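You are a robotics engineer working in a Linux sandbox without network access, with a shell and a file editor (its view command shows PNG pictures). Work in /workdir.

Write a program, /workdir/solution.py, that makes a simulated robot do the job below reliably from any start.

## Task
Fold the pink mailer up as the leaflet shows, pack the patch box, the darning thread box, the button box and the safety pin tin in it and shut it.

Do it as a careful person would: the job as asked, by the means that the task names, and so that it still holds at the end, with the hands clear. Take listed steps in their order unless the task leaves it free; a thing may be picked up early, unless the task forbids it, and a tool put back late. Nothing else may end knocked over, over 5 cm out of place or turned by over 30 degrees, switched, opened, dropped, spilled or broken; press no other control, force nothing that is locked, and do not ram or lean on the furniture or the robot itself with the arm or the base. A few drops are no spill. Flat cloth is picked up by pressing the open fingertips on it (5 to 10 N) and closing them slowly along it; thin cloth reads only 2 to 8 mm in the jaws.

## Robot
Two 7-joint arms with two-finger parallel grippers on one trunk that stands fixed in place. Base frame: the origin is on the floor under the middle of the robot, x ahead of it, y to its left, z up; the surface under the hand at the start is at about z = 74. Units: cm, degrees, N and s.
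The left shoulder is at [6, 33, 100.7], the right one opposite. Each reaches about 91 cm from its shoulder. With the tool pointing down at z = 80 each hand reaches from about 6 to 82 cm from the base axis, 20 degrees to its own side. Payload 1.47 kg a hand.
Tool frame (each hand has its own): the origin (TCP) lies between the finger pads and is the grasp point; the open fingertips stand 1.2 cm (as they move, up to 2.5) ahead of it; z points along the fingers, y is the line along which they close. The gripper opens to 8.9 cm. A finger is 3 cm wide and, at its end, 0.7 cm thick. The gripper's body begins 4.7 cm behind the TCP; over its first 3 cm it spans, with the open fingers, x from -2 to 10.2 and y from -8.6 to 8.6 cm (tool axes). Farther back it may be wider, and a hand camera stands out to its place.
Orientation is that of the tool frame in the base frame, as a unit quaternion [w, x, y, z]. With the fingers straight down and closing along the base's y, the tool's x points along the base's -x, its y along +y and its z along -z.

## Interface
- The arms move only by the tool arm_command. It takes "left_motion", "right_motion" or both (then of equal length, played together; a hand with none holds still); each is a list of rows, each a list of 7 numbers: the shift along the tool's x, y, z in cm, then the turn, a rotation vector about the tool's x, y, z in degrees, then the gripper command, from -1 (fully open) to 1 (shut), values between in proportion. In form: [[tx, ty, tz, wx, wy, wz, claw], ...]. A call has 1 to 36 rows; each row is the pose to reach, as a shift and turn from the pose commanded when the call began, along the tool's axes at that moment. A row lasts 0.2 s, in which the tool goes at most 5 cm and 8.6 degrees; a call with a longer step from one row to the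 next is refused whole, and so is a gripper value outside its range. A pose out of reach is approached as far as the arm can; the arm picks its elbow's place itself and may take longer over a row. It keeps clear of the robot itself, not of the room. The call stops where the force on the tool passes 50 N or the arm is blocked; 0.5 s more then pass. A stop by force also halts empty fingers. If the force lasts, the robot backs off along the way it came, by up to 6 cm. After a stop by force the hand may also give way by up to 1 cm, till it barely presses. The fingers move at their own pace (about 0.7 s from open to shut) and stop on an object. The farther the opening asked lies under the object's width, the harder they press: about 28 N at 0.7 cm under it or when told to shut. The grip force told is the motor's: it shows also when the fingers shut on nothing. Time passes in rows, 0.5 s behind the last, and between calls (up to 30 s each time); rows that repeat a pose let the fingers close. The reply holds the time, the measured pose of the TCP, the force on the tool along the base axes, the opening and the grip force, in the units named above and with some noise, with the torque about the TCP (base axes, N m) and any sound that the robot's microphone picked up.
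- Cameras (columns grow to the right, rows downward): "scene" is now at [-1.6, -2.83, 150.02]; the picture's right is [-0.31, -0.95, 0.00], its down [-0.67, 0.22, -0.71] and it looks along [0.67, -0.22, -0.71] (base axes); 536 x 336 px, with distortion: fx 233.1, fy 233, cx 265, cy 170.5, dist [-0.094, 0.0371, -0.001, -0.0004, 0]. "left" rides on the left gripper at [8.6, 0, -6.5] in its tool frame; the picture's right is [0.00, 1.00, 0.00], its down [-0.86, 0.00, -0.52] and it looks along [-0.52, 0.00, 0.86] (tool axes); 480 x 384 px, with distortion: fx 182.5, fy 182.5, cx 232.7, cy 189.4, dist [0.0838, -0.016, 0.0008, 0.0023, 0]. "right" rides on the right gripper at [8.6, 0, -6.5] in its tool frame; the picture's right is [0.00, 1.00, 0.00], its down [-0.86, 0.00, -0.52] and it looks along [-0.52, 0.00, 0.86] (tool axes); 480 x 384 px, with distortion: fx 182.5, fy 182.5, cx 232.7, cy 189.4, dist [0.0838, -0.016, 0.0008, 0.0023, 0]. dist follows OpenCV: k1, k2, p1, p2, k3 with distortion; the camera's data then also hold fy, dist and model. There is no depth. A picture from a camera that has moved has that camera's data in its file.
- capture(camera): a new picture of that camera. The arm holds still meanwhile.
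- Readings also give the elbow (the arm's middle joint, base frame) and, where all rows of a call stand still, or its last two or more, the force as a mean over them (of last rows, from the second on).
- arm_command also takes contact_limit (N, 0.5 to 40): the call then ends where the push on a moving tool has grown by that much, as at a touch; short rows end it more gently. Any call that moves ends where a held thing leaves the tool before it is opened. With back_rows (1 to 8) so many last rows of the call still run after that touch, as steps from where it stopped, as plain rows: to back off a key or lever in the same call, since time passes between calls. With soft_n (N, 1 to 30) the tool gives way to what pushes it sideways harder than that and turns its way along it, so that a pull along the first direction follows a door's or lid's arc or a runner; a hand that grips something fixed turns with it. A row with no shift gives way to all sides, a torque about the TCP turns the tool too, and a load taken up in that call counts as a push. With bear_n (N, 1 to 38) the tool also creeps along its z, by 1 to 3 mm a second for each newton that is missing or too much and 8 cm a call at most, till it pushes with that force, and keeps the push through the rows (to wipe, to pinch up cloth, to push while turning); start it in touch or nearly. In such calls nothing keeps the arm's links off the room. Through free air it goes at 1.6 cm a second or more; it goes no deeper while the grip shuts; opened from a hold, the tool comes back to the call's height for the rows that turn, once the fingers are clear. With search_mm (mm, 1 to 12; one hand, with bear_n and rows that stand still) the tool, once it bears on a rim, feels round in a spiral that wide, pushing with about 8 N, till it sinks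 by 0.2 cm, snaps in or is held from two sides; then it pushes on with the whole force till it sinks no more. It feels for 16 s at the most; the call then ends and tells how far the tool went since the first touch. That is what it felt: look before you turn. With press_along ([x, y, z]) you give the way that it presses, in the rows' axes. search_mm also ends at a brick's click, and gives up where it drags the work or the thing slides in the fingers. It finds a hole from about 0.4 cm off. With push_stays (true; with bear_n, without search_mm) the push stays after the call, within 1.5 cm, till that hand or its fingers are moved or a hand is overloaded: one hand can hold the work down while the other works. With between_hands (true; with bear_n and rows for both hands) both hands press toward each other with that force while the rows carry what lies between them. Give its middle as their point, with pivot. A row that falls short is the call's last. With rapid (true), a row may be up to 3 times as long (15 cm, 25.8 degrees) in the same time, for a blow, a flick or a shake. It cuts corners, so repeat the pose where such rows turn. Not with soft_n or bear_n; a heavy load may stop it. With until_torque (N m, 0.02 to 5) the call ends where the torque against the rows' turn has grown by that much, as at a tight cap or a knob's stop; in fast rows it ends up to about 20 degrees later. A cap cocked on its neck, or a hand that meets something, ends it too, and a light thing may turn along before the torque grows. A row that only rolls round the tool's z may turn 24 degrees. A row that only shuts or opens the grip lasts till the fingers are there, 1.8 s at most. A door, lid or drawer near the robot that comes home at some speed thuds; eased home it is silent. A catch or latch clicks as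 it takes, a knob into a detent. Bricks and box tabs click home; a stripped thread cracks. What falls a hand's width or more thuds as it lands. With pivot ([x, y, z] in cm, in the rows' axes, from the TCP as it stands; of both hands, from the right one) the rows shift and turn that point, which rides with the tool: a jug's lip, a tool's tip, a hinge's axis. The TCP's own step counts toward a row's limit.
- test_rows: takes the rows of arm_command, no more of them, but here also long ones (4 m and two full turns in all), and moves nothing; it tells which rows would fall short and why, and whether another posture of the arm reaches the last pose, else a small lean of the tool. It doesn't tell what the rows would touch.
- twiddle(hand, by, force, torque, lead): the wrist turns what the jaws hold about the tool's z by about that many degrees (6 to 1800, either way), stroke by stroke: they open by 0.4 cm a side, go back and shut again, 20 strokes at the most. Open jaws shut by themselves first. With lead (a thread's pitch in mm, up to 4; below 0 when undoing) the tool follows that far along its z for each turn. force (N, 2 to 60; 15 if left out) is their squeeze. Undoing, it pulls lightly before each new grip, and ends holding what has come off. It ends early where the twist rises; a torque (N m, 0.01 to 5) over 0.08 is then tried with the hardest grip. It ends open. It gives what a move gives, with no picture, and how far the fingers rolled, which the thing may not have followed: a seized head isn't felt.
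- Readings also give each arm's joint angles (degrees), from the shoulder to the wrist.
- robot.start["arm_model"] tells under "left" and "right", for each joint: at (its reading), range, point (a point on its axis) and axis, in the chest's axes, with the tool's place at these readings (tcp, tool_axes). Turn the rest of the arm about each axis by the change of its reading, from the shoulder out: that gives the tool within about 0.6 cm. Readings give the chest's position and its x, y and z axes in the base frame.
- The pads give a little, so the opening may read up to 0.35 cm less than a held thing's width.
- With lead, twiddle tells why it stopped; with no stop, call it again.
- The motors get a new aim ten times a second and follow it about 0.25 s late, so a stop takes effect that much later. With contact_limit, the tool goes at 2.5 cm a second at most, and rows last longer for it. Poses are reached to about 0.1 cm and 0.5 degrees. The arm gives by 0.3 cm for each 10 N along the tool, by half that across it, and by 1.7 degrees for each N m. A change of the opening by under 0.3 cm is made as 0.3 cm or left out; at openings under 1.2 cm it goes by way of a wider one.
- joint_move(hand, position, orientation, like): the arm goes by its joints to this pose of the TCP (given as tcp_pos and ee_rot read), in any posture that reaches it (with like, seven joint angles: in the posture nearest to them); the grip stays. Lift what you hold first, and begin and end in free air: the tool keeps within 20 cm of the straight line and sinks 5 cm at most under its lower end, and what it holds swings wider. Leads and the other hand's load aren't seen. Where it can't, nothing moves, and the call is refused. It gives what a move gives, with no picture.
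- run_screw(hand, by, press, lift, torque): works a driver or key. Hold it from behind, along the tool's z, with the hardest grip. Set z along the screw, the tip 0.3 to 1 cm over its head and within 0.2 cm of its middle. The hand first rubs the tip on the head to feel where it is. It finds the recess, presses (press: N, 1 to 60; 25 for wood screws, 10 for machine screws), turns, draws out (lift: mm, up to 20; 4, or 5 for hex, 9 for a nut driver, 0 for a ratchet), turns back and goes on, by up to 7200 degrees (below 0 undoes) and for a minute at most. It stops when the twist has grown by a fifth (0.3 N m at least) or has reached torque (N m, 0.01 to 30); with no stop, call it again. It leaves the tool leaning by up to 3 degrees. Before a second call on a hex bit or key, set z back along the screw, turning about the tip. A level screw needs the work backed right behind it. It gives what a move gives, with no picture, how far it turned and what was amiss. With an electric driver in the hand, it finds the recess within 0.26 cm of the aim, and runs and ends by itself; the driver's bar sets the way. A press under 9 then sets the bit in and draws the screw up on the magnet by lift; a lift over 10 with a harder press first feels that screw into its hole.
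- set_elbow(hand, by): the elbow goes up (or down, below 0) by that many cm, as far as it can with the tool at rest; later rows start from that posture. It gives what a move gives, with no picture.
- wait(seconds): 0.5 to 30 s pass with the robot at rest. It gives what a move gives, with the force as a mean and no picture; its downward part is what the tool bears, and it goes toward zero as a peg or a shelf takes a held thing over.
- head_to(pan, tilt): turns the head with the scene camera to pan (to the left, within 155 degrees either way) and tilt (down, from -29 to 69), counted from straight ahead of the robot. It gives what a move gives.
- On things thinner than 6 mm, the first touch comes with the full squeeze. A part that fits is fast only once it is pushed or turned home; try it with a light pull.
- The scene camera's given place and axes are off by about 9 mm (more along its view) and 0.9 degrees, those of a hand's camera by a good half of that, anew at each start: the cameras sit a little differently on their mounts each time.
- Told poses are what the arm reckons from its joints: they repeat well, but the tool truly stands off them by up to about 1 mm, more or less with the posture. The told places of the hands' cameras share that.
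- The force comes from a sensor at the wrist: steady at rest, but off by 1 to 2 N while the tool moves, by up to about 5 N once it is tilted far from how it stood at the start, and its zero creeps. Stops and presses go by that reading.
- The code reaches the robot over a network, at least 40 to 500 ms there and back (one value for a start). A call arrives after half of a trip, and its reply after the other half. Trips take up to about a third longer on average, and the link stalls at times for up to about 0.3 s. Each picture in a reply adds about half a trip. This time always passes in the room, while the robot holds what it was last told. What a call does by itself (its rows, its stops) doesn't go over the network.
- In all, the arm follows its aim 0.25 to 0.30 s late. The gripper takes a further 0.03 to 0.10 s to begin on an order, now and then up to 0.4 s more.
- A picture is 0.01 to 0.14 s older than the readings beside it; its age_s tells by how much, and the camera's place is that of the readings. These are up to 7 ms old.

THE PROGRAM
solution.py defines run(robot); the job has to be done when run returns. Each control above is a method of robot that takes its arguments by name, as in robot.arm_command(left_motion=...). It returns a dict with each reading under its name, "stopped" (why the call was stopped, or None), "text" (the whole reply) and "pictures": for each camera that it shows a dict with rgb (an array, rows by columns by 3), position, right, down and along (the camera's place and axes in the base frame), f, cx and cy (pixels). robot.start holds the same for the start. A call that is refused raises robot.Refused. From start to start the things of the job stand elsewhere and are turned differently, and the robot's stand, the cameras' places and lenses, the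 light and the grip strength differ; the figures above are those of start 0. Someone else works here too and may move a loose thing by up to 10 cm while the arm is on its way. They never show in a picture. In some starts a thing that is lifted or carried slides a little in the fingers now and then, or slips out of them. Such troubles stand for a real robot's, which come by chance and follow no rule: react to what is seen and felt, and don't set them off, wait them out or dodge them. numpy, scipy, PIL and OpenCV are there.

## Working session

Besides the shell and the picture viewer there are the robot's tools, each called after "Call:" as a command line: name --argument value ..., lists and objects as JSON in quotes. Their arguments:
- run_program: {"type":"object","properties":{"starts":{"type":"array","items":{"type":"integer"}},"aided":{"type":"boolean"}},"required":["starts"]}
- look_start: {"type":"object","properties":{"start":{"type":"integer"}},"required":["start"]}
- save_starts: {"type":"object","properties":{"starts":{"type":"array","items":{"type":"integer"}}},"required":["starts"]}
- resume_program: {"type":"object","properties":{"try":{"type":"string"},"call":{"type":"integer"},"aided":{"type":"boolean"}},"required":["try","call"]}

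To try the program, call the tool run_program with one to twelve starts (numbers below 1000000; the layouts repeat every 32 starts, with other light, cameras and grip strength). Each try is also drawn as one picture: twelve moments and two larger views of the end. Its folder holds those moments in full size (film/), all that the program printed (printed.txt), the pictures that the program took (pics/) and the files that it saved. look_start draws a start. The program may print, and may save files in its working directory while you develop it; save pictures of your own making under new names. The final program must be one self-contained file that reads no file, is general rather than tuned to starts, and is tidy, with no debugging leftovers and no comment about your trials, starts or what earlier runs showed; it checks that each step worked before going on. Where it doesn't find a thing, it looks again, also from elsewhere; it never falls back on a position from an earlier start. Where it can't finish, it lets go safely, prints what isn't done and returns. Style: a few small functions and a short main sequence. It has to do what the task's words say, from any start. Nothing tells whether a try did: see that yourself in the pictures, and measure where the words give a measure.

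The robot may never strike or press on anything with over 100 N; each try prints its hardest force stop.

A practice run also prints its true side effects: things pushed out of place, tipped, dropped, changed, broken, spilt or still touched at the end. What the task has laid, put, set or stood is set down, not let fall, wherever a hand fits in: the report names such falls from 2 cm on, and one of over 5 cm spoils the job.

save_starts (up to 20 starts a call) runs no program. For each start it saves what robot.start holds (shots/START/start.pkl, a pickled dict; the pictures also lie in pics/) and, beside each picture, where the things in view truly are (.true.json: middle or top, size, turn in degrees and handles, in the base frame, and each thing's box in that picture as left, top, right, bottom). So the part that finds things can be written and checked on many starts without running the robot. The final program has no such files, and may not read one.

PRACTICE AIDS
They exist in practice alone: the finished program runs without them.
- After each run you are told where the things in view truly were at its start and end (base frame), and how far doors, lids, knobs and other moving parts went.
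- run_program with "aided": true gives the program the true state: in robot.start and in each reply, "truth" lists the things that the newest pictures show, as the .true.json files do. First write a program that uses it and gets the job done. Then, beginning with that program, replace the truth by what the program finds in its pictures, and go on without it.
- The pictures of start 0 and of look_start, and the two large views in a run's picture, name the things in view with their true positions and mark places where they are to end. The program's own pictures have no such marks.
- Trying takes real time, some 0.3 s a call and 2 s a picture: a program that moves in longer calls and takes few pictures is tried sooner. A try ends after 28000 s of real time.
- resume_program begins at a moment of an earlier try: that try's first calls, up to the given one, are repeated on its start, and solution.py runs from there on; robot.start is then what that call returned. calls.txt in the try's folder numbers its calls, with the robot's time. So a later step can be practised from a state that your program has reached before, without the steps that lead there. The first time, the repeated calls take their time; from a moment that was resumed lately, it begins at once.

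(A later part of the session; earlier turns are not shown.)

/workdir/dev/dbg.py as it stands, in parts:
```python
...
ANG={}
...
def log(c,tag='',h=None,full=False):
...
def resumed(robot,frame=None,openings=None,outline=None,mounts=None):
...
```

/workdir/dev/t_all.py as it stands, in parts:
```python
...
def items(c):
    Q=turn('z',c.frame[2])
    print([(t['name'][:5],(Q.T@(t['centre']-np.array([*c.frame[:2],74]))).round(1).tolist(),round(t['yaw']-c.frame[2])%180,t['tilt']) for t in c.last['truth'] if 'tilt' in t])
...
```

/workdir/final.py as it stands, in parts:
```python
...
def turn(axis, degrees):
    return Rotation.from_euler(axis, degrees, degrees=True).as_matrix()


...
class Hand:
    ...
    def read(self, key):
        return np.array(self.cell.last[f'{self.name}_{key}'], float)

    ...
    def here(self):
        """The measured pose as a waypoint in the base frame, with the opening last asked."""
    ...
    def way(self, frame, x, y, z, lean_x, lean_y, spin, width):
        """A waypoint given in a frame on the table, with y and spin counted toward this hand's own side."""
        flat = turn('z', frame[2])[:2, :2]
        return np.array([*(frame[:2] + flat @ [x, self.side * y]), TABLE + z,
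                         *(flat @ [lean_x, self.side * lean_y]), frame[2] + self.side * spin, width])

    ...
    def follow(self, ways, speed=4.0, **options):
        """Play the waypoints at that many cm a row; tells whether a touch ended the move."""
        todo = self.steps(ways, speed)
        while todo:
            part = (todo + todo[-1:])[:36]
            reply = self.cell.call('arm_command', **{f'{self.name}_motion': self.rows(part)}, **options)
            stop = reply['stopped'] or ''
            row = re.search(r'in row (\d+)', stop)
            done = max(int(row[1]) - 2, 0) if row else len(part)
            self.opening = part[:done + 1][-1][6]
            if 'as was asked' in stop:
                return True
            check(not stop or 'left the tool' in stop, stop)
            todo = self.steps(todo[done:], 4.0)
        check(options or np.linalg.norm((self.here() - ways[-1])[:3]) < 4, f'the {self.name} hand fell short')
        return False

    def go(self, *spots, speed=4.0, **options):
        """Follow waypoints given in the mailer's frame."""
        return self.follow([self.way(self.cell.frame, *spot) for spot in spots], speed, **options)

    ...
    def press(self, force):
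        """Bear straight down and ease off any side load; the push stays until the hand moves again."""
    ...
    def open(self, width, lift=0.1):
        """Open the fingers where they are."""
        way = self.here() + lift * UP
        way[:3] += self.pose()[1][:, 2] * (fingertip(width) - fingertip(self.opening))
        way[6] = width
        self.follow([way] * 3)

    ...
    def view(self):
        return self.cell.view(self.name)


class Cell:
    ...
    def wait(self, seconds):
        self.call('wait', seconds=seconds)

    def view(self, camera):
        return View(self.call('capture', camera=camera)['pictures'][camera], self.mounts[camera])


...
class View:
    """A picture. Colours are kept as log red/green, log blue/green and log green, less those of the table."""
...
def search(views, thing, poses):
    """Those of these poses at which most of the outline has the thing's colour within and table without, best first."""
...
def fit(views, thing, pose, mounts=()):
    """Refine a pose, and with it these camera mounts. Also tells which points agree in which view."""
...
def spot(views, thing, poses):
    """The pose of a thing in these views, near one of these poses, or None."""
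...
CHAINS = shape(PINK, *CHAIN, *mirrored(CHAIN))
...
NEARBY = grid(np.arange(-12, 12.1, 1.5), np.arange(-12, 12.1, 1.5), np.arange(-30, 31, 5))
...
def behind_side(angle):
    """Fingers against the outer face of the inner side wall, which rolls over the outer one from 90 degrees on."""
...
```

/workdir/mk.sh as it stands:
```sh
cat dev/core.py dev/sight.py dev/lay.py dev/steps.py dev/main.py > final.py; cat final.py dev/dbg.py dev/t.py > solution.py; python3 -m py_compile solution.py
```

View /workdir/runs/097_start4015/film.png

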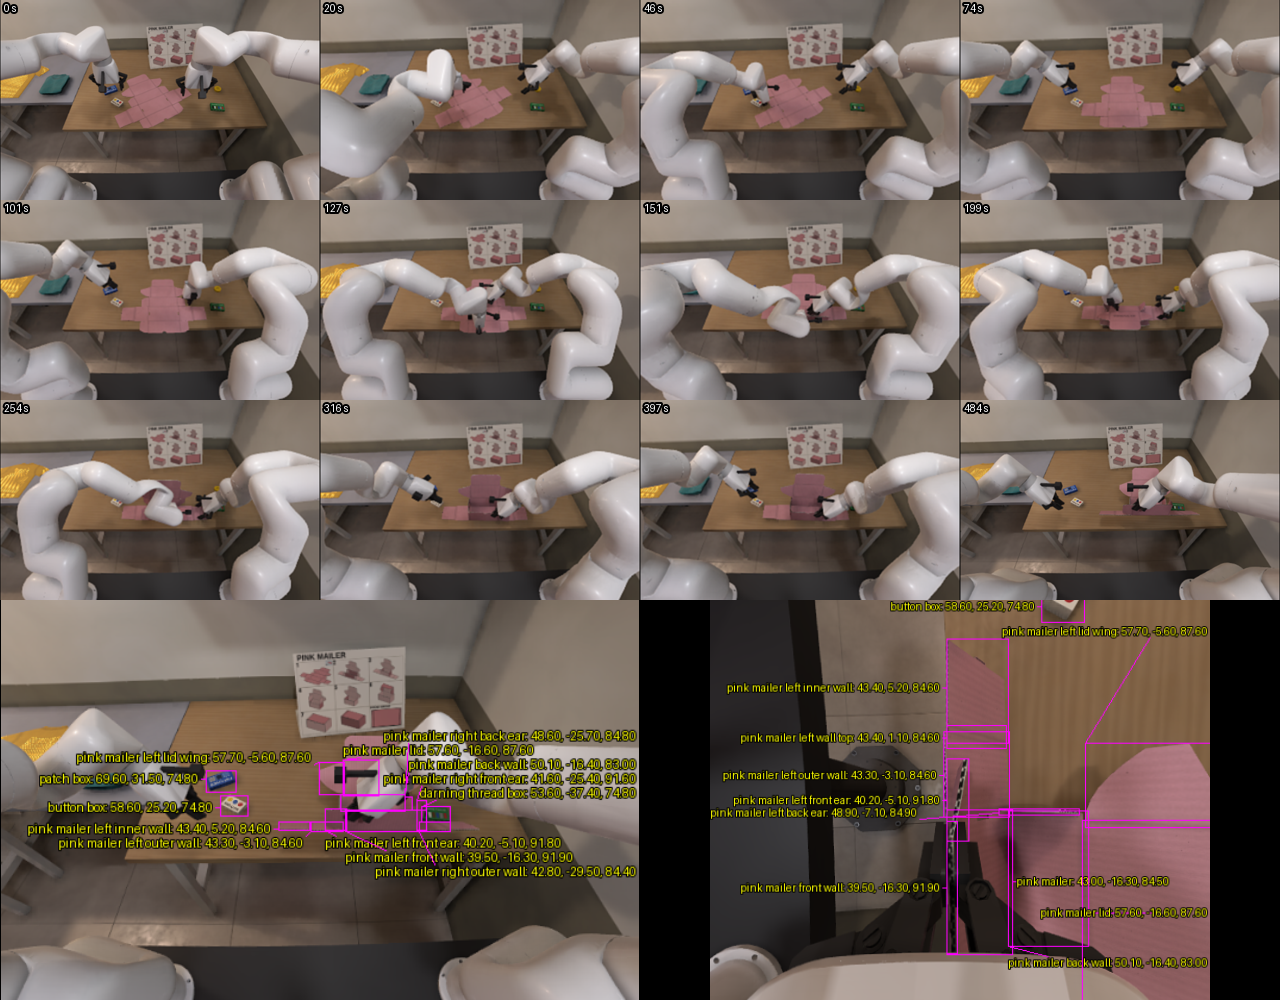

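```bash
cd /workdir && sed -n 150,236p runs/097_start4015/calls.txt | sed 's/arm_command/A/; s/ s / /' | tr '\n' ';'; echo; ls runs/097_start4015/pics/*.png | tail -24 | xargs -n1 basename | tr '\n' ' '; cat dev/mont.py
```

```text
150 323.6 capture;151 326.1 A;152 328.1 A;153 331.1 A;154 332.8 A;155 334.5 A;156 342.3 A;157 343.4 A;158 345.3 A;159 350.0 A;160 353.6 wait;161 355.9 A;162 357.7 A;163 363.2 A;164 366.8 wait;165 369.1 A;166 375.5 A;167 377.0 A;168 378.5 A;169 380.6 joint_move;170 383.0 joint_move;171 383.2 capture;172 383.4 capture;173 385.8 A;174 387.9 A;175 391.7 A;176 393.3 A;177 395.0 A;178 397.1 A;179 399.9 A;180 402.0 A;181 404.1 A;182 405.7 A;183 407.4 A;184 411.3 A;185 415.5 A;186 417.8 A;187 420.3 A;188 422.9 A;189 431.8 A;190 434.4 wait;191 435.9 A;192 437.5 A;193 438.8 joint_move;194 440.2 A;195 441.9 A;196 443.6 joint_move;197 443.7 capture;198 443.9 capture;199 446.8 A;200 448.9 A;201 456.4 A;202 457.6 joint_move;203 459.3 A;204 460.7 joint_move;205 460.8 capture;206 461.0 capture;207 462.4 joint_move;208 463.5 joint_move;209 463.7 capture;210 463.9 capture;211 465.2 joint_move;212 466.4 joint_move;213 466.5 capture;214 466.7 capture;215 468.1 joint_move;216 469.2 joint_move;217 469.4 capture;218 469.6 capture;219 470.9 joint_move;220 472.1 joint_move;221 472.2 capture;222 472.4 capture;223 473.8 joint_move;224 474.9 joint_move;225 475.0 capture;226 475.2 capture;227 476.6 joint_move;228 477.7 joint_move;229 477.9 capture;230 478.1 capture;231 479.6 joint_move;232 480.7 joint_move;233 480.9 capture;234 481.0 capture;235 482.4 joint_move;236 483.6 joint_move;
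157_left.png 158_right.png 183_left.png 184_right.png 208_left.png 209_right.png 237_left.png 238_right.png 245_left.png 246_right.png 249_left.png 250_right.png 253_left.png 254_right.png 258_left.png 259_right.png 262_left.png 263_right.png 266_left.png 267_right.png 270_left.png 271_right.png 274_left.png 275_right.png import sys,numpy as np
from PIL import Image, ImageDraw
# usage: mont.py out cols scale files...
out,cols,sc=sys.argv[1],int(sys.argv[2]),float(sys.argv[3]); fs=sys.argv[4:]
ims=[]
for f in fs:
    im=Image.open(f).convert('RGB')
    if 'left' in f.split('/')[-1] or 'right' in f.split('/')[-1]: im=im.rotate(180)
    im=im.resize((int(im.width*sc),int(im.height*sc)),Image.LANCZOS); ImageDraw.Draw(im).text((3,3),f.split('/')[-1][:-4],fill=(255,255,0)); ims.append(im)
w=max(i.width for i in ims); h=max(i.height for i in ims); rows=(len(ims)+cols-1)//cols
M=Image.new('RGB',(w*cols,h*rows))
for k,i in enumerate(ims): M.paste(i,(k%cols*w,k//cols*h))
M.save(out)
```

```bash
cd /workdir && P=runs/097_start4015/pics; python3 dev/mont.py m.png 4 0.8 $P/208_left.png $P/209_right.png $P/237_left.png $P/238_right.png; cat > dev/t.py <<'E'
def run(robot):
    c=resumed(robot,None,(0,0),CHAINS)
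    for h in c.hands: print(h.name,h.read('width'),h.read('gripper_force'),h.read('contact_force'))
    log(c,'start',c.right,True); log(c,'start',c.left,True)
    print(open('log.txt').read())
E
sh mk.sh
```

```text
(no output)
```

View /workdir/m.png

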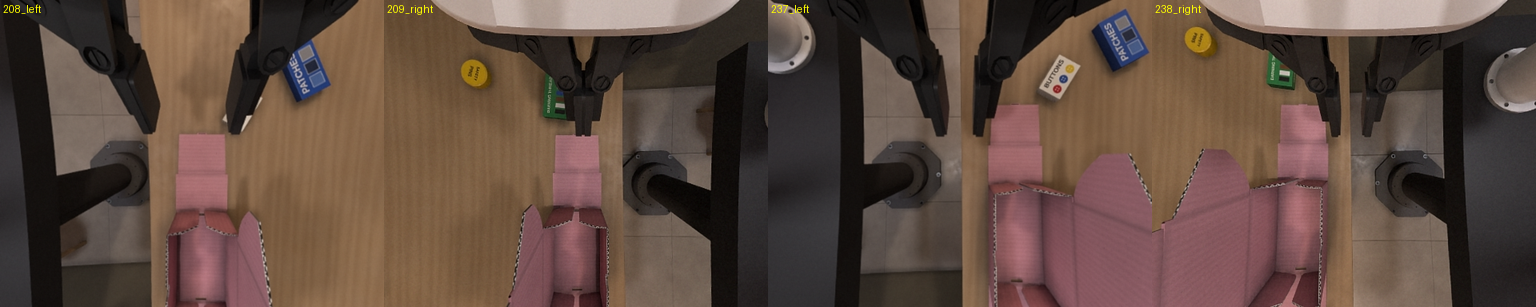

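Call:
resume_program --try "097_start4015" --call 183 --aided true

```text
start 4015: the program ran to its end; ended at 407 s after 0 calls; force stops 0; side effects: kit mailer front is still touched; picture: runs/098_start4015/film.png
truly, at the start (base frame, cm): pink mailer middle [56.7, 1.1, 74.1], turned -61.0 degrees; patch box middle [69.6, 31.5, 74.8], turned 116.0 degrees; pink mailer inside top [57.1, 1.3, 74.3], turned -61.0 degrees; darning thread box middle [53.6, -37.4, 74.8], turned -97.0 degrees; button box middle [58.5, 25.1, 74.8], turned 58.0 degrees; safety pin tin middle [69.1, -41.7, 74.8], turned 70.0 degrees; pink mailer left inner wall middle [46.4, 20.0, 74.1], turned to 0.0 degrees (shut 90.0, open 0.0); pink mailer left wall top middle [48.4, 16.4, 74.1], turned to 0.0 degrees (shut 90.0, open 0.0); pink mailer left outer wall middle [50.4, 12.7, 74.1], turned to -0.0 degrees (shut 90.0, open 0.0); pink mailer left back ear middle [59.1, 15.2, 74.1], turned to 0.0 degrees (shut 90.0, open 0.0); pink mailer right front ear middle [54.3, -13.0, 74.1], turned to -0.0 degrees (shut 90.0, open 0.0); pink mailer left front ear middle [43.5, 6.8, 74.1], turned to -0.0 degrees (shut 90.0, open 0.0); pink mailer front wall middle [48.8, -3.2, 74.1], turned to -0.0 degrees (shut 90.0, open 0.0); pink mailer left lid wing middle [67.0, 19.3, 74.1], turned to 0.0 degrees (shut 90.0, open 0.0); pink mailer back wall middle [64.6, 5.4, 74.1], turned to -0.0 degrees (shut 90.0, open 0.0); pink mailer right outer wall middle [63.0, -10.5, 74.1], turned to -0.0 degrees (shut 90.0, open 0.0)
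truly, at the end (base frame, cm): pink mailer middle [50.4, -4.2, 74.2], turned -91.0 degrees; patch box middle [69.6, 31.5, 74.8], turned 116.0 degrees; pink mailer inside top [50.8, -4.2, 74.3], turned -91.0 degrees; button box middle [58.6, 25.2, 74.8], turned 59.0 degrees; pink mailer right front ear middle [47.4, -13.3, 77.9], turned to 86.7 degrees (shut 90.0, open 0.0); pink mailer front wall middle [45.3, -4.1, 78.0], turned to 89.4 degrees (shut 90.0, open 0.0); pink mailer left inner wall middle [50.8, 17.3, 74.2], turned to -0.1 degrees (shut 90.0, open 0.0); pink mailer left wall top middle [50.7, 13.2, 74.2], turned to 0.0 degrees (shut 90.0, open 0.0); pink mailer right back ear middle [53.5, -13.6, 78.0], turned to 82.4 degrees (shut 90.0, open 0.0); pink mailer right outer wall middle [50.2, -17.4, 74.2], turned to 0.1 degrees (shut 90.0, open 0.0); pink mailer left outer wall middle [50.7, 9.0, 74.2], turned to 0.1 degrees (shut 90.0, open 0.0); pink mailer back wall middle [55.9, -4.3, 78.0], turned to 85.7 degrees (shut 90.0, open 0.0); pink mailer right lid wing middle [56.3, -15.3, 86.7], turned to 0.1 degrees (shut 90.0, open 0.0); pink mailer lid middle [56.5, -4.3, 86.8], turned to 0.6 degrees (shut 90.0, open 0.0); pink mailer left front ear middle [47.7, 5.1, 77.9], turned to 82.9 degrees (shut 90.0, open 0.0); pink mailer right wall top middle [50.2, -21.6, 74.2], turned to -0.5 degrees (shut 90.0, open 0.0)
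truly, parts that move: pink mailer left inner wall turns from 90 (shut) to 0 (open) degrees: 0 at the start, -0.3 to 0 on the way, -0.1 at the end; pink mailer left wall top turns from 90 (shut) to 0 (open) degrees: 0 at the start, 0 to 0.2 on the way, 0 at the end; pink mailer left outer wall turns from 90 (shut) to 0 (open) degrees: -0 at the start, -0 to 3.8 on the way, 0.1 at the end; pink mailer left back ear turns from 90 (shut) to 0 (open) degrees: 0 at the start, -69.4 to 145.2 on the way, 82.7 at the end; pink mailer right front ear turns from 90 (shut) to 0 (open) degrees: -0 at the start, -25.9 to 151.9 on the way, 86.7 at the end; pink mailer left front ear turns from 90 (shut) to 0 (open) degrees: -0 at the start, -25.9 to 146.2 on the way, 82.9 at the end; pink mailer front wall turns from 90 (shut) to 0 (open) degrees: -0 at the start, -0.6 to 147.6 on the way, 89.4 at the end; pink mailer left lid wing turns from 90 (shut) to 0 (open) degrees: 0 at the start, 0 to 0.6 on the way, 0.5 at the end
left 0.0 20.2 [-0.6  0.4 -0.5]
right 0.27 24.3 [1.1 0.4 5.2]
#0 start R[-5.1 -4.5  5.3] F[1.1 0.4 5.2] w0.27 RbE=82 RfE=87 bW=86 fW=89
#0 start L[-1.2 21.4  5.5] F[-0.6  0.4 -0.5] RbE=82 RfE=87 bW=86 fW=89
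```

```bash
cd /workdir && cat > dev/t.py <<'E'
def edge(c,tag):
    c.view('scene'); Q=turn('z',c.frame[2])
    for t in c.last['truth']:
        if t['name'] in ('pink mailer','pink mailer left inner wall','pink mailer right inner wall'):
            print(tag,t['name'][12:],(Q.T@(t['centre']-np.array([*c.frame[:2],74]))).round(2),t.get('tilt'),t.get('now'))
    for h in c.hands: print('  ',h.name,h.read('width'),h.read('gripper_force'),h.read('contact_force'),h.read('torque').tolist())
def run(robot):
    c=resumed(robot,None,(5,0),CHAINS); hand,holder=c.left,c.right
    edge(c,'level')
    level = holder.here()
    holder.follow([level + holder.way(c.frame, 0, 1.15, 0.93, 0, 12, 0, 0) - holder.way(c.frame, *[0] * 7)], 0.3)
    edge(c,'tipped')
    hand.go((-2, 26, 16, 0, 40, 270, 0), (-1, 27.5, 8, 0, 40, 270, 0), (-1, 27.2, 3.3, 0, 40, 270, 0))
    edge(c,'near'); c.view('left')
    hand.go(behind_side(20), behind_side(30), speed=1.5)
    edge(c,'under'); c.view('left')
E
sh mk.sh
```

```text
(no output)
```

Call:
resume_program --try "097_start4015" --call 177 --aided true

```text
start 4015: the program ran to its end; ended at 403 s after 9 calls; force stops 0; side effects: kit mailer front is still touched; picture: runs/099_start4015/film.png
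truly, at the start (base frame, cm): pink mailer middle [56.7, 1.1, 74.1], turned -61.0 degrees; patch box middle [69.6, 31.5, 74.8], turned 116.0 degrees; pink mailer inside top [57.1, 1.3, 74.3], turned -61.0 degrees; darning thread box middle [53.6, -37.4, 74.8], turned -97.0 degrees; button box middle [58.5, 25.1, 74.8], turned 58.0 degrees; safety pin tin middle [69.1, -41.7, 74.8], turned 70.0 degrees; pink mailer left inner wall middle [46.4, 20.0, 74.1], turned to 0.0 degrees (shut 90.0, open 0.0); pink mailer left wall top middle [48.4, 16.4, 74.1], turned to 0.0 degrees (shut 90.0, open 0.0); pink mailer left outer wall middle [50.4, 12.7, 74.1], turned to -0.0 degrees (shut 90.0, open 0.0); pink mailer left back ear middle [59.1, 15.2, 74.1], turned to 0.0 degrees (shut 90.0, open 0.0); pink mailer right front ear middle [54.3, -13.0, 74.1], turned to -0.0 degrees (shut 90.0, open 0.0); pink mailer left front ear middle [43.5, 6.8, 74.1], turned to -0.0 degrees (shut 90.0, open 0.0); pink mailer front wall middle [48.8, -3.2, 74.1], turned to -0.0 degrees (shut 90.0, open 0.0); pink mailer left lid wing middle [67.0, 19.3, 74.1], turned to 0.0 degrees (shut 90.0, open 0.0); pink mailer back wall middle [64.6, 5.4, 74.1], turned to -0.0 degrees (shut 90.0, open 0.0); pink mailer right outer wall middle [63.0, -10.5, 74.1], turned to -0.0 degrees (shut 90.0, open 0.0)
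truly, at the end (base frame, cm): pink mailer middle [50.2, -5.3, 74.7], turned -91.0 degrees; patch box middle [69.6, 31.5, 74.8], turned 116.0 degrees; pink mailer inside top [50.6, -5.3, 74.9], turned -91.0 degrees; darning thread box middle [53.6, -37.4, 74.8], turned -97.0 degrees; button box middle [58.6, 25.2, 74.8], turned 59.0 degrees; pink mailer right front ear middle [47.1, -14.6, 77.9], turned to 86.7 degrees (shut 90.0, open 0.0); pink mailer left inner wall middle [50.7, 16.1, 76.0], turned to -0.2 degrees (shut 90.0, open 0.0); pink mailer front wall middle [45.0, -5.4, 78.6], turned to 89.7 degrees (shut 90.0, open 0.0); pink mailer left wall top middle [50.6, 12.1, 75.8], turned to -0.0 degrees (shut 90.0, open 0.0); pink mailer right back ear middle [53.1, -14.9, 78.0], turned to 82.4 degrees (shut 90.0, open 0.0); pink mailer right outer wall middle [49.9, -18.5, 74.2], turned to 3.6 degrees (shut 90.0, open 0.0); pink mailer left outer wall middle [50.5, 7.9, 75.5], turned to -0.4 degrees (shut 90.0, open 0.0); pink mailer back wall middle [55.6, -5.6, 78.6], turned to 86.6 degrees (shut 90.0, open 0.0); pink mailer right lid wing middle [55.8, -17.2, 86.6], turned to 0.1 degrees (shut 90.0, open 0.0); pink mailer lid middle [56.1, -6.2, 87.4], turned to 0.7 degrees (shut 90.0, open 0.0); pink mailer left front ear middle [47.5, 3.8, 79.0], turned to 82.9 degrees (shut 90.0, open 0.0)
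truly, parts that move: pink mailer left inner wall turns from 90 (shut) to 0 (open) degrees: 0 at the start, -0.2 to 0 on the way, -0.2 at the end; pink mailer left wall top turns from 90 (shut) to 0 (open) degrees: 0 at the start, 0 to 0.2 on the way, -0 at the end; pink mailer left outer wall turns from 90 (shut) to 0 (open) degrees: -0 at the start, -0.4 to 3.8 on the way, -0.4 at the end; pink mailer left back ear turns from 90 (shut) to 0 (open) degrees: 0 at the start, -69.4 to 145.2 on the way, 82.7 at the end; pink mailer right front ear turns from 90 (shut) to 0 (open) degrees: -0 at the start, -25.9 to 151.9 on the way, 86.7 at the end; pink mailer left front ear turns from 90 (shut) to 0 (open) degrees: -0 at the start, -25.9 to 146.2 on the way, 82.9 at the end; pink mailer front wall turns from 90 (shut) to 0 (open) degrees: -0 at the start, -0.6 to 147.6 on the way, 89.7 at the end; pink mailer left lid wing turns from 90 (shut) to 0 (open) degrees: 0 at the start, 0 to 0.6 on the way, 0.5 at the end
level  [0.  0.  0.2] 0 None
   left 5.0 0.1 [-0.7  0.4 -0.1] [-0.03, -0.09, 0.08]
   right 0.27 24.3 [0.8 0.1 6.9] [0.07, 0.09, 0.03]
tipped  [-0.1 -0.9  0.7] 4 None
tipped right inner wall [ -0.2 -22.4   0.2] None 0.5
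   left 5.0 0.0 [-0.7  0.4 -0.3] [-0.06, -0.08, 0.08]
   right 0.27 24.0 [ 0.5 -2.7  0. ] [0.2, 0.03, 0.03]
near  [-0.1 -0.9  0.7] 4 None
near left inner wall [ 0.  20.5  2.1] None -0.2
   left 0.0 20.3 [-1.   0.1 -0.1] [0.0, -0.1, 0.1]
   right 0.27 24.6 [ 0.7 -2.5  0. ] [0.19, 0.04, 0.04]
under  [-0.1 -0.9  0.7] 4 None
under left inner wall [ 0.  20.5  2. ] None -0.2
   left 0.0 20.8 [-0.6  0.5 -0.3] [-0.07, -0.06, 0.08]
   right 0.27 24.3 [ 1.2 -2.5 -0.1] [0.18, 0.07, 0.06]
```

```bash
cd /workdir && cat > dev/t.py <<'E'
def run(robot):
    c=resumed(robot,None,(0,0),CHAINS)
    for h in c.hands: print(h.name,h.read('width'),h.read('gripper_force'),h.read('contact_force'))
    log(c,'start',c.right,True); c.view('right'); c.wait(1); print(c.right.read('width'))
    print(open('log.txt').read()); print(robot.start['text'][-300:])
E
sh mk.sh; grep -n -B1 -A1 -E "joint_move" runs/096_start4001/calls.txt | awk '$2>540 && $2<700' | grep joint | tr '\n' ';'; awk '$2>575 && $2<660' runs/096_start4001/calls.txt | sed 's/arm_command/A/; s/ s / /' | tr '\n' ';'
```

```text
243:243 556.0 s joint_move;245:245 559.0 s joint_move;268:268 609.9 s joint_move;271:271 615.0 s joint_move;300:300 686.2 s joint_move;301:301 687.6 s joint_move;311:311 698.8 s joint_move;254 575.3 A;255 577.4 A;256 579.5 A;257 581.2 A;258 582.9 A;259 586.8 A;260 591.1 A;261 593.6 A;262 596.1 A;263 598.7 A;264 602.0 A;265 604.8 wait;266 606.3 A;267 608.0 A;268 609.9 joint_move;269 611.4 A;270 613.1 A;271 615.0 joint_move;272 615.2 capture;273 615.5 capture;274 618.4 A;275 620.5 A;276 623.3 A;277 625.0 A;278 626.8 A;279 628.9 A;280 631.6 A;281 633.7 A;282 635.8 A;283 637.5 A;284 639.2 A;285 643.1 A;286 647.5 A;287 649.8 A;288 652.3 A;289 655.4 A;
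```

Call:
resume_program --try "097_start4015" --call 201 --aided true

```text
start 4015: the program ran to its end; ended at 458 s after 2 calls; force stops 0; side effects: kit mailer front is still touched; kit mailer left front ear is still touched; picture: runs/100_start4015/film.png
truly, at the start (base frame, cm): pink mailer middle [56.7, 1.1, 74.1], turned -61.0 degrees; patch box middle [69.6, 31.5, 74.8], turned 116.0 degrees; pink mailer inside top [57.1, 1.3, 74.3], turned -61.0 degrees; darning thread box middle [53.6, -37.4, 74.8], turned -97.0 degrees; button box middle [58.5, 25.1, 74.8], turned 58.0 degrees; safety pin tin middle [69.1, -41.7, 74.8], turned 70.0 degrees; pink mailer left inner wall middle [46.4, 20.0, 74.1], turned to 0.0 degrees (shut 90.0, open 0.0); pink mailer left wall top middle [48.4, 16.4, 74.1], turned to 0.0 degrees (shut 90.0, open 0.0); pink mailer left outer wall middle [50.4, 12.7, 74.1], turned to -0.0 degrees (shut 90.0, open 0.0); pink mailer left back ear middle [59.1, 15.2, 74.1], turned to 0.0 degrees (shut 90.0, open 0.0); pink mailer right front ear middle [54.3, -13.0, 74.1], turned to -0.0 degrees (shut 90.0, open 0.0); pink mailer left front ear middle [43.5, 6.8, 74.1], turned to -0.0 degrees (shut 90.0, open 0.0); pink mailer front wall middle [48.8, -3.2, 74.1], turned to -0.0 degrees (shut 90.0, open 0.0); pink mailer left lid wing middle [67.0, 19.3, 74.1], turned to 0.0 degrees (shut 90.0, open 0.0); pink mailer back wall middle [64.6, 5.4, 74.1], turned to -0.0 degrees (shut 90.0, open 0.0); pink mailer right outer wall middle [63.0, -10.5, 74.1], turned to -0.0 degrees (shut 90.0, open 0.0)
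truly, at the end (base frame, cm): pink mailer middle [50.9, -3.7, 74.1], turned -87.0 degrees; pink mailer inside top [51.3, -3.7, 74.3], turned -87.0 degrees; darning thread box middle [53.6, -37.4, 74.8], turned -97.0 degrees; button box middle [58.6, 25.2, 74.8], turned 59.0 degrees; pink mailer left front ear middle [46.2, 7.1, 77.9], turned to 28.9 degrees (shut 90.0, open 0.0); pink mailer front wall middle [45.7, -4.0, 78.0], turned to 88.9 degrees (shut 90.0, open 0.0); pink mailer left back ear middle [53.6, 5.7, 78.0], turned to 82.7 degrees (shut 90.0, open 0.0); pink mailer left outer wall middle [50.2, 9.5, 74.2], turned to 0.0 degrees (shut 90.0, open 0.0); pink mailer back wall middle [56.4, -3.4, 78.0], turned to 85.0 degrees (shut 90.0, open 0.0); pink mailer left lid wing middle [56.5, 7.7, 86.7], turned to 0.5 degrees (shut 90.0, open 0.0); pink mailer left wall top middle [50.0, 13.7, 74.2], turned to 0.1 degrees (shut 90.0, open 0.0); pink mailer lid middle [57.1, -3.4, 86.8], turned to 0.4 degrees (shut 90.0, open 0.0); pink mailer left inner wall middle [49.7, 17.7, 74.2], turned to -0.1 degrees (shut 90.0, open 0.0); pink mailer tuck flap middle [57.7, -3.3, 95.2], turned to 1.0 degrees (shut 90.0, open 0.0); pink mailer right outer wall middle [51.6, -16.9, 74.2], turned to 0.0 degrees (shut 90.0, open 0.0); pink mailer right inner wall middle [52.0, -25.1, 74.2], turned to 0.4 degrees (shut 90.0, open 0.0)
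truly, parts that move: pink mailer left inner wall turns from 90 (shut) to 0 (open) degrees: 0 at the start, -0.1 to 0 on the way, -0.1 at the end; pink mailer left wall top turns from 90 (shut) to 0 (open) degrees: 0 at the start, 0 to 0.1 on the way, 0.1 at the end; pink mailer left outer wall turns from 90 (shut) to 0 (open) degrees: -0 at the start, -0 to 0.3 on the way, 0 at the end; pink mailer left back ear turns from 90 (shut) to 0 (open) degrees: 0 at the start, 0 to 90.4 on the way, 82.7 at the end; pink mailer right front ear turns from 90 (shut) to 0 (open) degrees: -0 at the start, -0 to 86.7 on the way, 86.7 at the end; pink mailer left front ear turns from 90 (shut) to 0 (open) degrees: -0 at the start, -0 to 90.4 on the way, 28.9 at the end; pink mailer front wall turns from 90 (shut) to 0 (open) degrees: -0 at the start, -0 to 89.6 on the way, 88.9 at the end; pink mailer left lid wing turns from 90 (shut) to 0 (open) degrees: 0 at the start, 0 to 0.5 on the way, 0.5 at the end
left 1.8 0.1 [-0.7  0.4 -0.4]
right 0.61 4.8 [ 1.  -1.4  2.8]
0.61
#0 start R[-5.1  8.5  5.1] F[ 0.9 -1.5  2.8] LbE=83 LfE=29 RbE=82 RfE=87 bW=85 fW=89
#2  

8
right_joint angles: [33.0, 18.6, 5.2, 127.1, 68.4, 26.1, -111.1]
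right_elbow: [17.68, -24.79, 126.78]
right joints allow a turn about the tool's z of: [290.0, -160.0]
chest position: [-0.01, -0.01, 100.69]
chest axes: [[1.0, 0.0, 0.0], [0.0, 1.0, 0.0], [0.0, 0.0, 1.0]]
head pan, tilt: [-1.8, 50.5]
```

```bash
cd /workdir && cat > dev/e17.py <<'E'
import json,sys,numpy as np
from PIL import Image
exec(open('final.py').read())
np.set_printoptions(precision=2,suppress=True)
def load(p):
    j=json.load(open(p+'.json')); j={k:(np.array(v) if isinstance(v,list) else v) for k,v in j.items()}
    j['rgb']=np.array(Image.open(p+'.png').convert('RGB')); return View(j,np.zeros(6))
if __name__=='__main__':
    P='runs/097_start4015/pics/'
    print(open(P+'237_left.json').read()[:400])
    V=[load(P+'237_left'),load(P+'238_right')]
    f=np.array([50.4,-4.2,-1.])
    for n in ('HALF_BOX','CHAINS','BOX'):
        o=globals()[n]; best=search(V,o,f+NEARBY)[:3]
        print(n,spot(V,o,f+NEARBY),[(p.tolist(),fit(V,o,p)[0].round(1).tolist(),int(fit(V,o,p)[1].sum())) for p in best],'true',fit(V,o,f)[0],fit(V,o,f)[1].sum(),fit(V,o,f)[1].any(0).mean())
E
python3 dev/e17.py
```

```text
{"position": [40.41, 9.86, 105.06], "right": [-0.9998, 0.0209, -0.0026], "down": [0.0209, 0.9996, 0.0226], "along": [0.0032, 0.0226, -0.9998], "f": 182.5, "cx": 232.7, "cy": 189.4, "fy": 182.5, "dist": [0.0838, -0.016, 0.0008, 0.0023, 0], "model": "radial", "age_s": 0.099}
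HALF_BOX [50.2  -3.99 -2.23] [([50.4, -4.2, -1.0], [50.2, -4.0, -2.2], 93), ([50.4, 3.3, -6.0], [50.0, -5.8, -1.8], 93), ([50.4, 4.8, -6.0], [50.1, -5.5, -1.8], 93)] true [50.2  -3.99 -2.23] 93 0.717391304347826
CHAINS [50.28 -4.33 -2.54] [([50.4, -4.2, -1.0], [50.3, -4.3, -2.5], 64), ([50.4, -5.7, -1.0], [50.3, -4.3, -2.5], 64), ([50.4, -1.2000000000000002, -1.0], [50.3, -4.3, -2.5], 64)] true [50.28 -4.33 -2.54] 64 0.65625
BOX None [([50.4, 1.7999999999999998, -1.0], [50.3, 2.2, -1.5], 53), ([50.4, 3.3, -1.0], [50.3, 2.2, -1.5], 53), ([50.4, 0.2999999999999998, -1.0], [50.3, 2.2, -1.5], 53)] true [50.09 -4.19 -1.11] 51 0.41935483870967744
```

```bash
cd /workdir && cat > dev/t.py <<'E'
def edge(c,tag):
    c.view('left'); Q=turn('z',c.frame[2]); s=tag
    for t in c.last['truth']:
        if t['name'] in ('pink mailer','pink mailer left inner wall'):
            s+=f" {(Q.T@(t['centre']-np.array([*c.frame[:2],74]))).round(1)} {t.get('tilt')}"
    print(s,'fW',ANG.get('fW'),'F',c.right.read('contact_force'),'T',c.right.read('torque')[0])
def run(robot):
    c=resumed(robot,None,(5,0),CHAINS); hand,holder=c.left,c.right
    edge(c,'level')
    level = holder.here()
    for out,up,lean in ((1.15,0.93,12),(0.85,2.3,8),(1.1,2.0,12),(1.1,2.6,12),(1.1,3.0,10),(1.4,3.0,15)):
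        holder.follow([level + holder.way(c.frame, 0, out, up, 0, lean, 0, 0) - holder.way(c.frame, *[0] * 7)], 0.3)
        edge(c,f'tip {out} {up} {lean}'); c.wait(3); edge(c,'   later')
        holder.follow([level],0.3); holder.press(7); edge(c,'   level')
E
sh mk.sh
```

```text
(no output)
```

Call:
resume_program --try "097_start4015" --call 177 --aided true

```text
start 4015: the program ran to its end; ended at 472 s after 49 calls; force stops 0; side effects: kit mailer front is still touched; picture: runs/101_start4015/film.png
truly, at the start (base frame, cm): pink mailer middle [56.7, 1.1, 74.1], turned -61.0 degrees; patch box middle [69.6, 31.5, 74.8], turned 116.0 degrees; pink mailer inside top [57.1, 1.3, 74.3], turned -61.0 degrees; darning thread box middle [53.6, -37.4, 74.8], turned -97.0 degrees; button box middle [58.5, 25.1, 74.8], turned 58.0 degrees; safety pin tin middle [69.1, -41.7, 74.8], turned 70.0 degrees; pink mailer left inner wall middle [46.4, 20.0, 74.1], turned to 0.0 degrees (shut 90.0, open 0.0); pink mailer left wall top middle [48.4, 16.4, 74.1], turned to 0.0 degrees (shut 90.0, open 0.0); pink mailer left outer wall middle [50.4, 12.7, 74.1], turned to -0.0 degrees (shut 90.0, open 0.0); pink mailer left back ear middle [59.1, 15.2, 74.1], turned to 0.0 degrees (shut 90.0, open 0.0); pink mailer right front ear middle [54.3, -13.0, 74.1], turned to -0.0 degrees (shut 90.0, open 0.0); pink mailer left front ear middle [43.5, 6.8, 74.1], turned to -0.0 degrees (shut 90.0, open 0.0); pink mailer front wall middle [48.8, -3.2, 74.1], turned to -0.0 degrees (shut 90.0, open 0.0); pink mailer left lid wing middle [67.0, 19.3, 74.1], turned to 0.0 degrees (shut 90.0, open 0.0); pink mailer back wall middle [64.6, 5.4, 74.1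], turned to -0.0 degrees (shut 90.0, open 0.0); pink mailer right outer wall middle [63.0, -10.5, 74.1], turned to -0.0 degrees (shut 90.0, open 0.0)
truly, at the end (base frame, cm): pink mailer middle [50.6, -4.1, 74.1], turned -90.0 degrees; patch box middle [69.6, 31.5, 74.8], turned 116.0 degrees; pink mailer inside top [51.0, -4.1, 74.3], turned -90.0 degrees; button box middle [58.6, 25.2, 74.8], turned 59.0 degrees; pink mailer right front ear middle [47.6, -13.2, 77.9], turned to 86.6 degrees (shut 90.0, open 0.0); pink mailer front wall middle [45.4, -4.1, 78.0], turned to 89.3 degrees (shut 90.0, open 0.0); pink mailer right back ear middle [53.8, -13.4, 78.1], turned to 82.3 degrees (shut 90.0, open 0.0); pink mailer right outer wall middle [50.4, -17.3, 74.2], turned to 0.0 degrees (shut 90.0, open 0.0); pink mailer back wall middle [56.1, -4.2, 78.0], turned to 83.5 degrees (shut 90.0, open 0.0); pink mailer right lid wing middle [57.0, -15.2, 86.6], turned to 0.1 degrees (shut 90.0, open 0.0); pink mailer lid middle [57.1, -4.2, 86.8], turned to 0.3 degrees (shut 90.0, open 0.0); pink mailer right wall top middle [50.4, -21.5, 74.2], turned to 0.8 degrees (shut 90.0, open 0.0); pink mailer left front ear middle [47.7, 5.2, 77.9], turned to 82.8 degrees (shut 90.0, open 0.0); pink mailer left back ear middle [53.9, 5.1, 78.1], turned to 82.6 degrees (shut 90.0, open 0.0); pink mailer right inner wall middle [50.4, -25.6, 74.3], turned to 0.9 degrees (shut 90.0, open 0.0); pink mailer left lid wing middle [57.2, 6.9, 86.6], turned to 0.5 degrees (shut 90.0, open 0.0)
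truly, parts that move: pink mailer left inner wall turns from 90 (shut) to 0 (open) degrees: 0 at the start, 0 to 0 on the way, 0 at the end; pink mailer left wall top turns from 90 (shut) to 0 (open) degrees: 0 at the start, 0 to 0.1 on the way, 0.1 at the end; pink mailer left outer wall turns from 90 (shut) to 0 (open) degrees: -0 at the start, -0 to -0 on the way, -0 at the end; pink mailer left back ear turns from 90 (shut) to 0 (open) degrees: 0 at the start, 0 to 82.7 on the way, 82.6 at the end; pink mailer right front ear turns from 90 (shut) to 0 (open) degrees: -0 at the start, -0 to 86.8 on the way, 86.6 at the end; pink mailer left front ear turns from 90 (shut) to 0 (open) degrees: -0 at the start, -0 to 82.9 on the way, 82.8 at the end; pink mailer front wall turns from 90 (shut) to 0 (open) degrees: -0 at the start, -0 to 90.7 on the way, 89.3 at the end; pink mailer left lid wing turns from 90 (shut) to 0 (open) degrees: 0 at the start, 0 to 0.5 on the way, 0.5 at the end
level [0.  0.  0.2] 0 fW 89.7 F [0.8 0.1 6.9] T 0.07
tip 1.15 0.93 12 [-0.2 -1.   0.7] 3 fW 90.1 F [ 0.8 -2.4  0.6] T 0.19
   later [-0.1 -1.   0.7] 3 fW 90.1 F [ 0.6 -2.5  0.1] T 0.2
   level [0.1 0.2 0.1] 0 fW 89.5 F [-0.3 -1.   8.8] T 0.25
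tip 0.85 2.3 8 [ 0.  -0.2  1.9] 8 [ 0.  21.1  4.4] None fW 84.8 F [ 1.  -2.2 -0.4] T 0.19
   later [ 0.  -0.2  1.9] 8 [ 0.  21.1  4.4] None fW 84.8 F [ 0.8 -2.5 -0.4] T 0.19
   level [0.1 0.2 0.2] 0 fW 89.7 F [-0.1 -1.3  7.4] T 0.22
tip 1.1 2.0 12 [-0.1 -0.1  2.3] 11 [-0.3 20.9  6.5] None fW 89.6 F [ 1.1 -2.9 -0.1] T 0.17
   later [-0.1 -0.1  2.4] 11 [-0.3 21.   6.5] None fW 89.6 F [ 1.1 -2.9  0. ] T 0.17
   level [-0.   0.3  0.2] 0 fW 89.5 F [0.8 0.3 7.1] T 0.1
tip 1.1 2.6 12 [ 0.  -0.1  2.8] 11 [-0.1 20.9  6.9] None fW 86.8 F [ 0.8 -2.5 -0.3] T 0.18
   later [ 0.  -0.1  2.8] 11 [-0.1 20.9  6.9] None fW 86.7 F [ 1.  -2.7 -0.4] T 0.19
   level [0.1 0.2 0.2] 0 fW 89.6 F [1.  0.9 6.9] T 0.16
tip 1.1 3.0 10 [-0.1 -0.3  2.7] 11 [-0.1 20.9  6.2] None fW 83.4 F [ 1.2 -2.6 -0.4] T 0.21
   later [-0.1 -0.3  2.7] 11 [-0.1 20.9  6.2] None fW 83.4 F [ 1.3 -2.7 -0.3] T 0.19
   level [0.2 0.3 0.2] 0 fW 89.4 F [ 0.8 -0.1  5.2] T 0.58
tip 1.4 3.0 15 [ 0.  -1.6  0.9] 8 fW 81.6 F [ 1.2 -2.9 -0.2] T 0.3
   later [ 0.  -1.6  0.9] 8 fW 81.6 F [ 1.  -2.9 -0.1] T 0.29
   level [0.3 0.3 0.1] 0 fW 89.3 F [0.9 0.4 6.4] T 0.31
```

```bash
cd /workdir && awk '$1>=245 && $1<=255' runs/096_start4001/calls.txt | sed 's/arm_command/A/; s/ s / /' | tr '\n' ';'; cat > dev/t.py <<'E'
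def edge(c,tag,hand):
    c.view(hand.name); Q=turn('z',c.frame[2]); s=tag; M=np.array([*c.frame[:2],74])
    for t in c.last['truth']:
        if t['name'] in ('pink mailer',f'pink mailer {hand.name} inner wall'):
            s+=f" {(Q.T@(t['centre']-M)).round(1)} {t.get('tilt')}"
    print(s,'fW',ANG.get('fW'),'at',Q.T@(hand.other.here()[:3]-M),'g',hand.other.read('gripper_force'))
def run(robot):
    c=resumed(robot,None,(0,5),CHAINS); hand,holder=c.right,c.left
    edge(c,'level',hand)
    level = holder.here()
    for out,up,lean in ((1.15,0.93,12),(1.15,1.5,12),(1.0,2.0,10),(1.0,2.8,10),(1.15,0.93,12)):
        holder.follow([level + holder.way(c.frame, 0, out, up, 0, lean, 0, 0) - holder.way(c.frame, *[0] * 7)], 0.3)
        edge(c,f'tip {out} {up} {lean}',hand)
        holder.follow([level],0.3); holder.press(7); edge(c,'   level',hand)
E
sh mk.sh
```

```text
245 559.0 joint_move;246 559.2 capture;247 559.5 capture;248 561.7 A;249 563.8 A;250 567.0 A;251 568.8 A;252 570.5 A;253 572.6 A;254 575.3 A;255 577.4 A;
```

Call:
resume_program --try "096_start4001" --call 252 --aided true

```text
start 4001: the program ran to its end; ended at 614 s after 31 calls; force stops 0; side effects: kit mailer front is still touched; picture: runs/102_start4001/film.png
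truly, at the start (base frame, cm): pink mailer middle [61.7, -2.1, 74.1], turned 55.0 degrees; patch box middle [62.4, 37.2, 74.8], turned 39.0 degrees; pink mailer inside top [61.4, -1.8, 74.3], turned 55.0 degrees; darning thread box middle [53.2, -32.0, 74.8], turned 96.0 degrees; button box middle [47.3, 38.7, 74.8], turned 143.0 degrees; safety pin tin middle [64.3, -34.0, 74.8], turned -42.0 degrees; pink mailer tuck flap middle [40.2, 13.1, 74.1], turned to -0.0 degrees (shut 90.0, open 0.0); pink mailer lid middle [47.1, 8.2, 74.1], turned to -0.0 degrees (shut 90.0, open 0.0); pink mailer right lid wing middle [53.6, 17.2, 74.1], turned to 0.0 degrees (shut 90.0, open 0.0); pink mailer back wall middle [54.3, 3.1, 74.1], turned to -0.0 degrees (shut 90.0, open 0.0); pink mailer left lid wing middle [40.8, -0.9, 74.1], turned to 0.0 degrees (shut 90.0, open 0.0); pink mailer right back ear middle [60.9, 12.3, 74.1], turned to 0.0 degrees (shut 90.0, open 0.0); pink mailer left inner wall middle [49.3, -19.6, 74.1], turned to 0.0 degrees (shut 90.0, open 0.0); pink mailer left wall top middle [51.7, -16.3, 74.1], turned to 0.0 degrees (shut 90.0, open 0.0); pink mailer left outer wall middle [54.1, -12.8, 74.1], turned to -0.0 degrees (shut 90.0, open 0.0); pink mailer left back ear middle [47.9, -6.2, 74.1], turned to 0.0 degrees (shut 90.0, open 0.0)
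truly, at the end (base frame, cm): pink mailer middle [47.1, 2.3, 74.2], turned -91.0 degrees; patch box middle [62.4, 37.2, 74.8], turned 39.0 degrees; pink mailer inside top [47.5, 2.3, 74.3], turned -91.0 degrees; darning thread box middle [53.0, -32.8, 74.8], turned 96.0 degrees; button box middle [47.3, 38.7, 74.8], turned 143.0 degrees; safety pin tin middle [64.3, -34.0, 74.8], turned -42.0 degrees; pink mailer left front ear middle [44.3, 11.4, 77.8], turned to 89.5 degrees (shut 90.0, open 0.0); pink mailer left wall top middle [47.2, 11.4, 81.9], turned to 89.7 degrees (shut 90.0, open 0.0); pink mailer left inner wall middle [47.2, 11.0, 78.1], turned to 89.7 degrees (shut 90.0, open 0.0); pink mailer front wall middle [41.9, 2.4, 78.0], turned to 90.4 degrees (shut 90.0, open 0.0); pink mailer left outer wall middle [47.2, 11.7, 78.0], turned to 89.6 degrees (shut 90.0, open 0.0); pink mailer left back ear middle [50.1, 11.3, 77.9], turned to 89.5 degrees (shut 90.0, open 0.0); pink mailer back wall middle [52.3, 2.3, 78.1], turned to 88.9 degrees (shut 90.0, open 0.0); pink mailer left lid wing middle [52.5, 13.3, 86.8], turned to 0.3 degrees (shut 90.0, open 0.0); pink mailer lid middle [52.4, 2.3, 86.9], turned to 0.7 degrees (shut 90.0, open 0.0); pink mailer right front ear middle [44.1, -6.8, 77.8], turned to 84.1 degrees (shut 90.0, open 0.0)
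truly, parts that move: pink mailer tuck flap turns from 90 (shut) to 0 (open) degrees: -0 at the start, -0 to 2.5 on the way, 1 at the end; pink mailer lid turns from 90 (shut) to 0 (open) degrees: -0 at the start, -0 to 8.7 on the way, 0.7 at the end; pink mailer right lid wing turns from 90 (shut) to 0 (open) degrees: 0 at the start, 0 to 0.1 on the way, 0.1 at the end; pink mailer back wall turns from 90 (shut) to 0 (open) degrees: -0 at the start, -0 to 159.8 on the way, 88.9 at the end; pink mailer left lid wing turns from 90 (shut) to 0 (open) degrees: 0 at the start, 0 to 0.4 on the way, 0.3 at the end; pink mailer right back ear turns from 90 (shut) to 0 (open) degrees: 0 at the start, -54 to 144.6 on the way, 82.2 at the end; pink mailer left inner wall turns from 90 (shut) to 0 (open) degrees: 0 at the start, -0.3 to 101 on the way, 89.7 at the end; pink mailer left wall top turns from 90 (shut) to 0 (open) degrees: 0 at the start, -0.2 to 96.7 on the way, 89.7 at the end
level [0.  0.  0.2] 0 fW 89.8 at [-5.1  4.2  5.1] g 25.5
tip 1.15 0.93 12 [-0.1  1.   0.2] 0 fW 89.8 at [-5.3  5.4  5.8] g 25.6
   level [ 0.2 -0.3  0.2] 1 fW 90.2 at [-4.9  4.2  5.8] g 25.2
tip 1.15 1.5 12 [-0.   0.1  1.6] 8 fW 90.2 at [-5.2  5.4  6.4] g 25.3
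   level [ 0.1 -0.2  0.2] 0 fW 90.4 at [-5.1  4.3  5.7] g 24.9
tip 1.0 2.0 10 [-0.   0.1  2. ] 9 fW 90.3 at [-5.2  5.4  6.7] g 25.0
   level [ 0.1 -0.3  0.2] 1 fW 90.2 at [-5.1  4.2  5.6] g 24.5
tip 1.0 2.8 10 [-0.1 -0.   2.7] 9 fW 90.2 at [-5.3  5.3  7.4] g 25.6
   level [ 0.2 -0.3  0.2] 1 fW 90.1 at [-5.   4.2  5.8] g 25.5
tip 1.15 0.93 12 [0.1 0.7 0.7] 3 fW 90.1 at [-5.1  5.3  6. ] g 25.0
   level [0.2 0.  0.2] 0 fW 90.4 at [-5.   4.4  5.6] g 25.5
```

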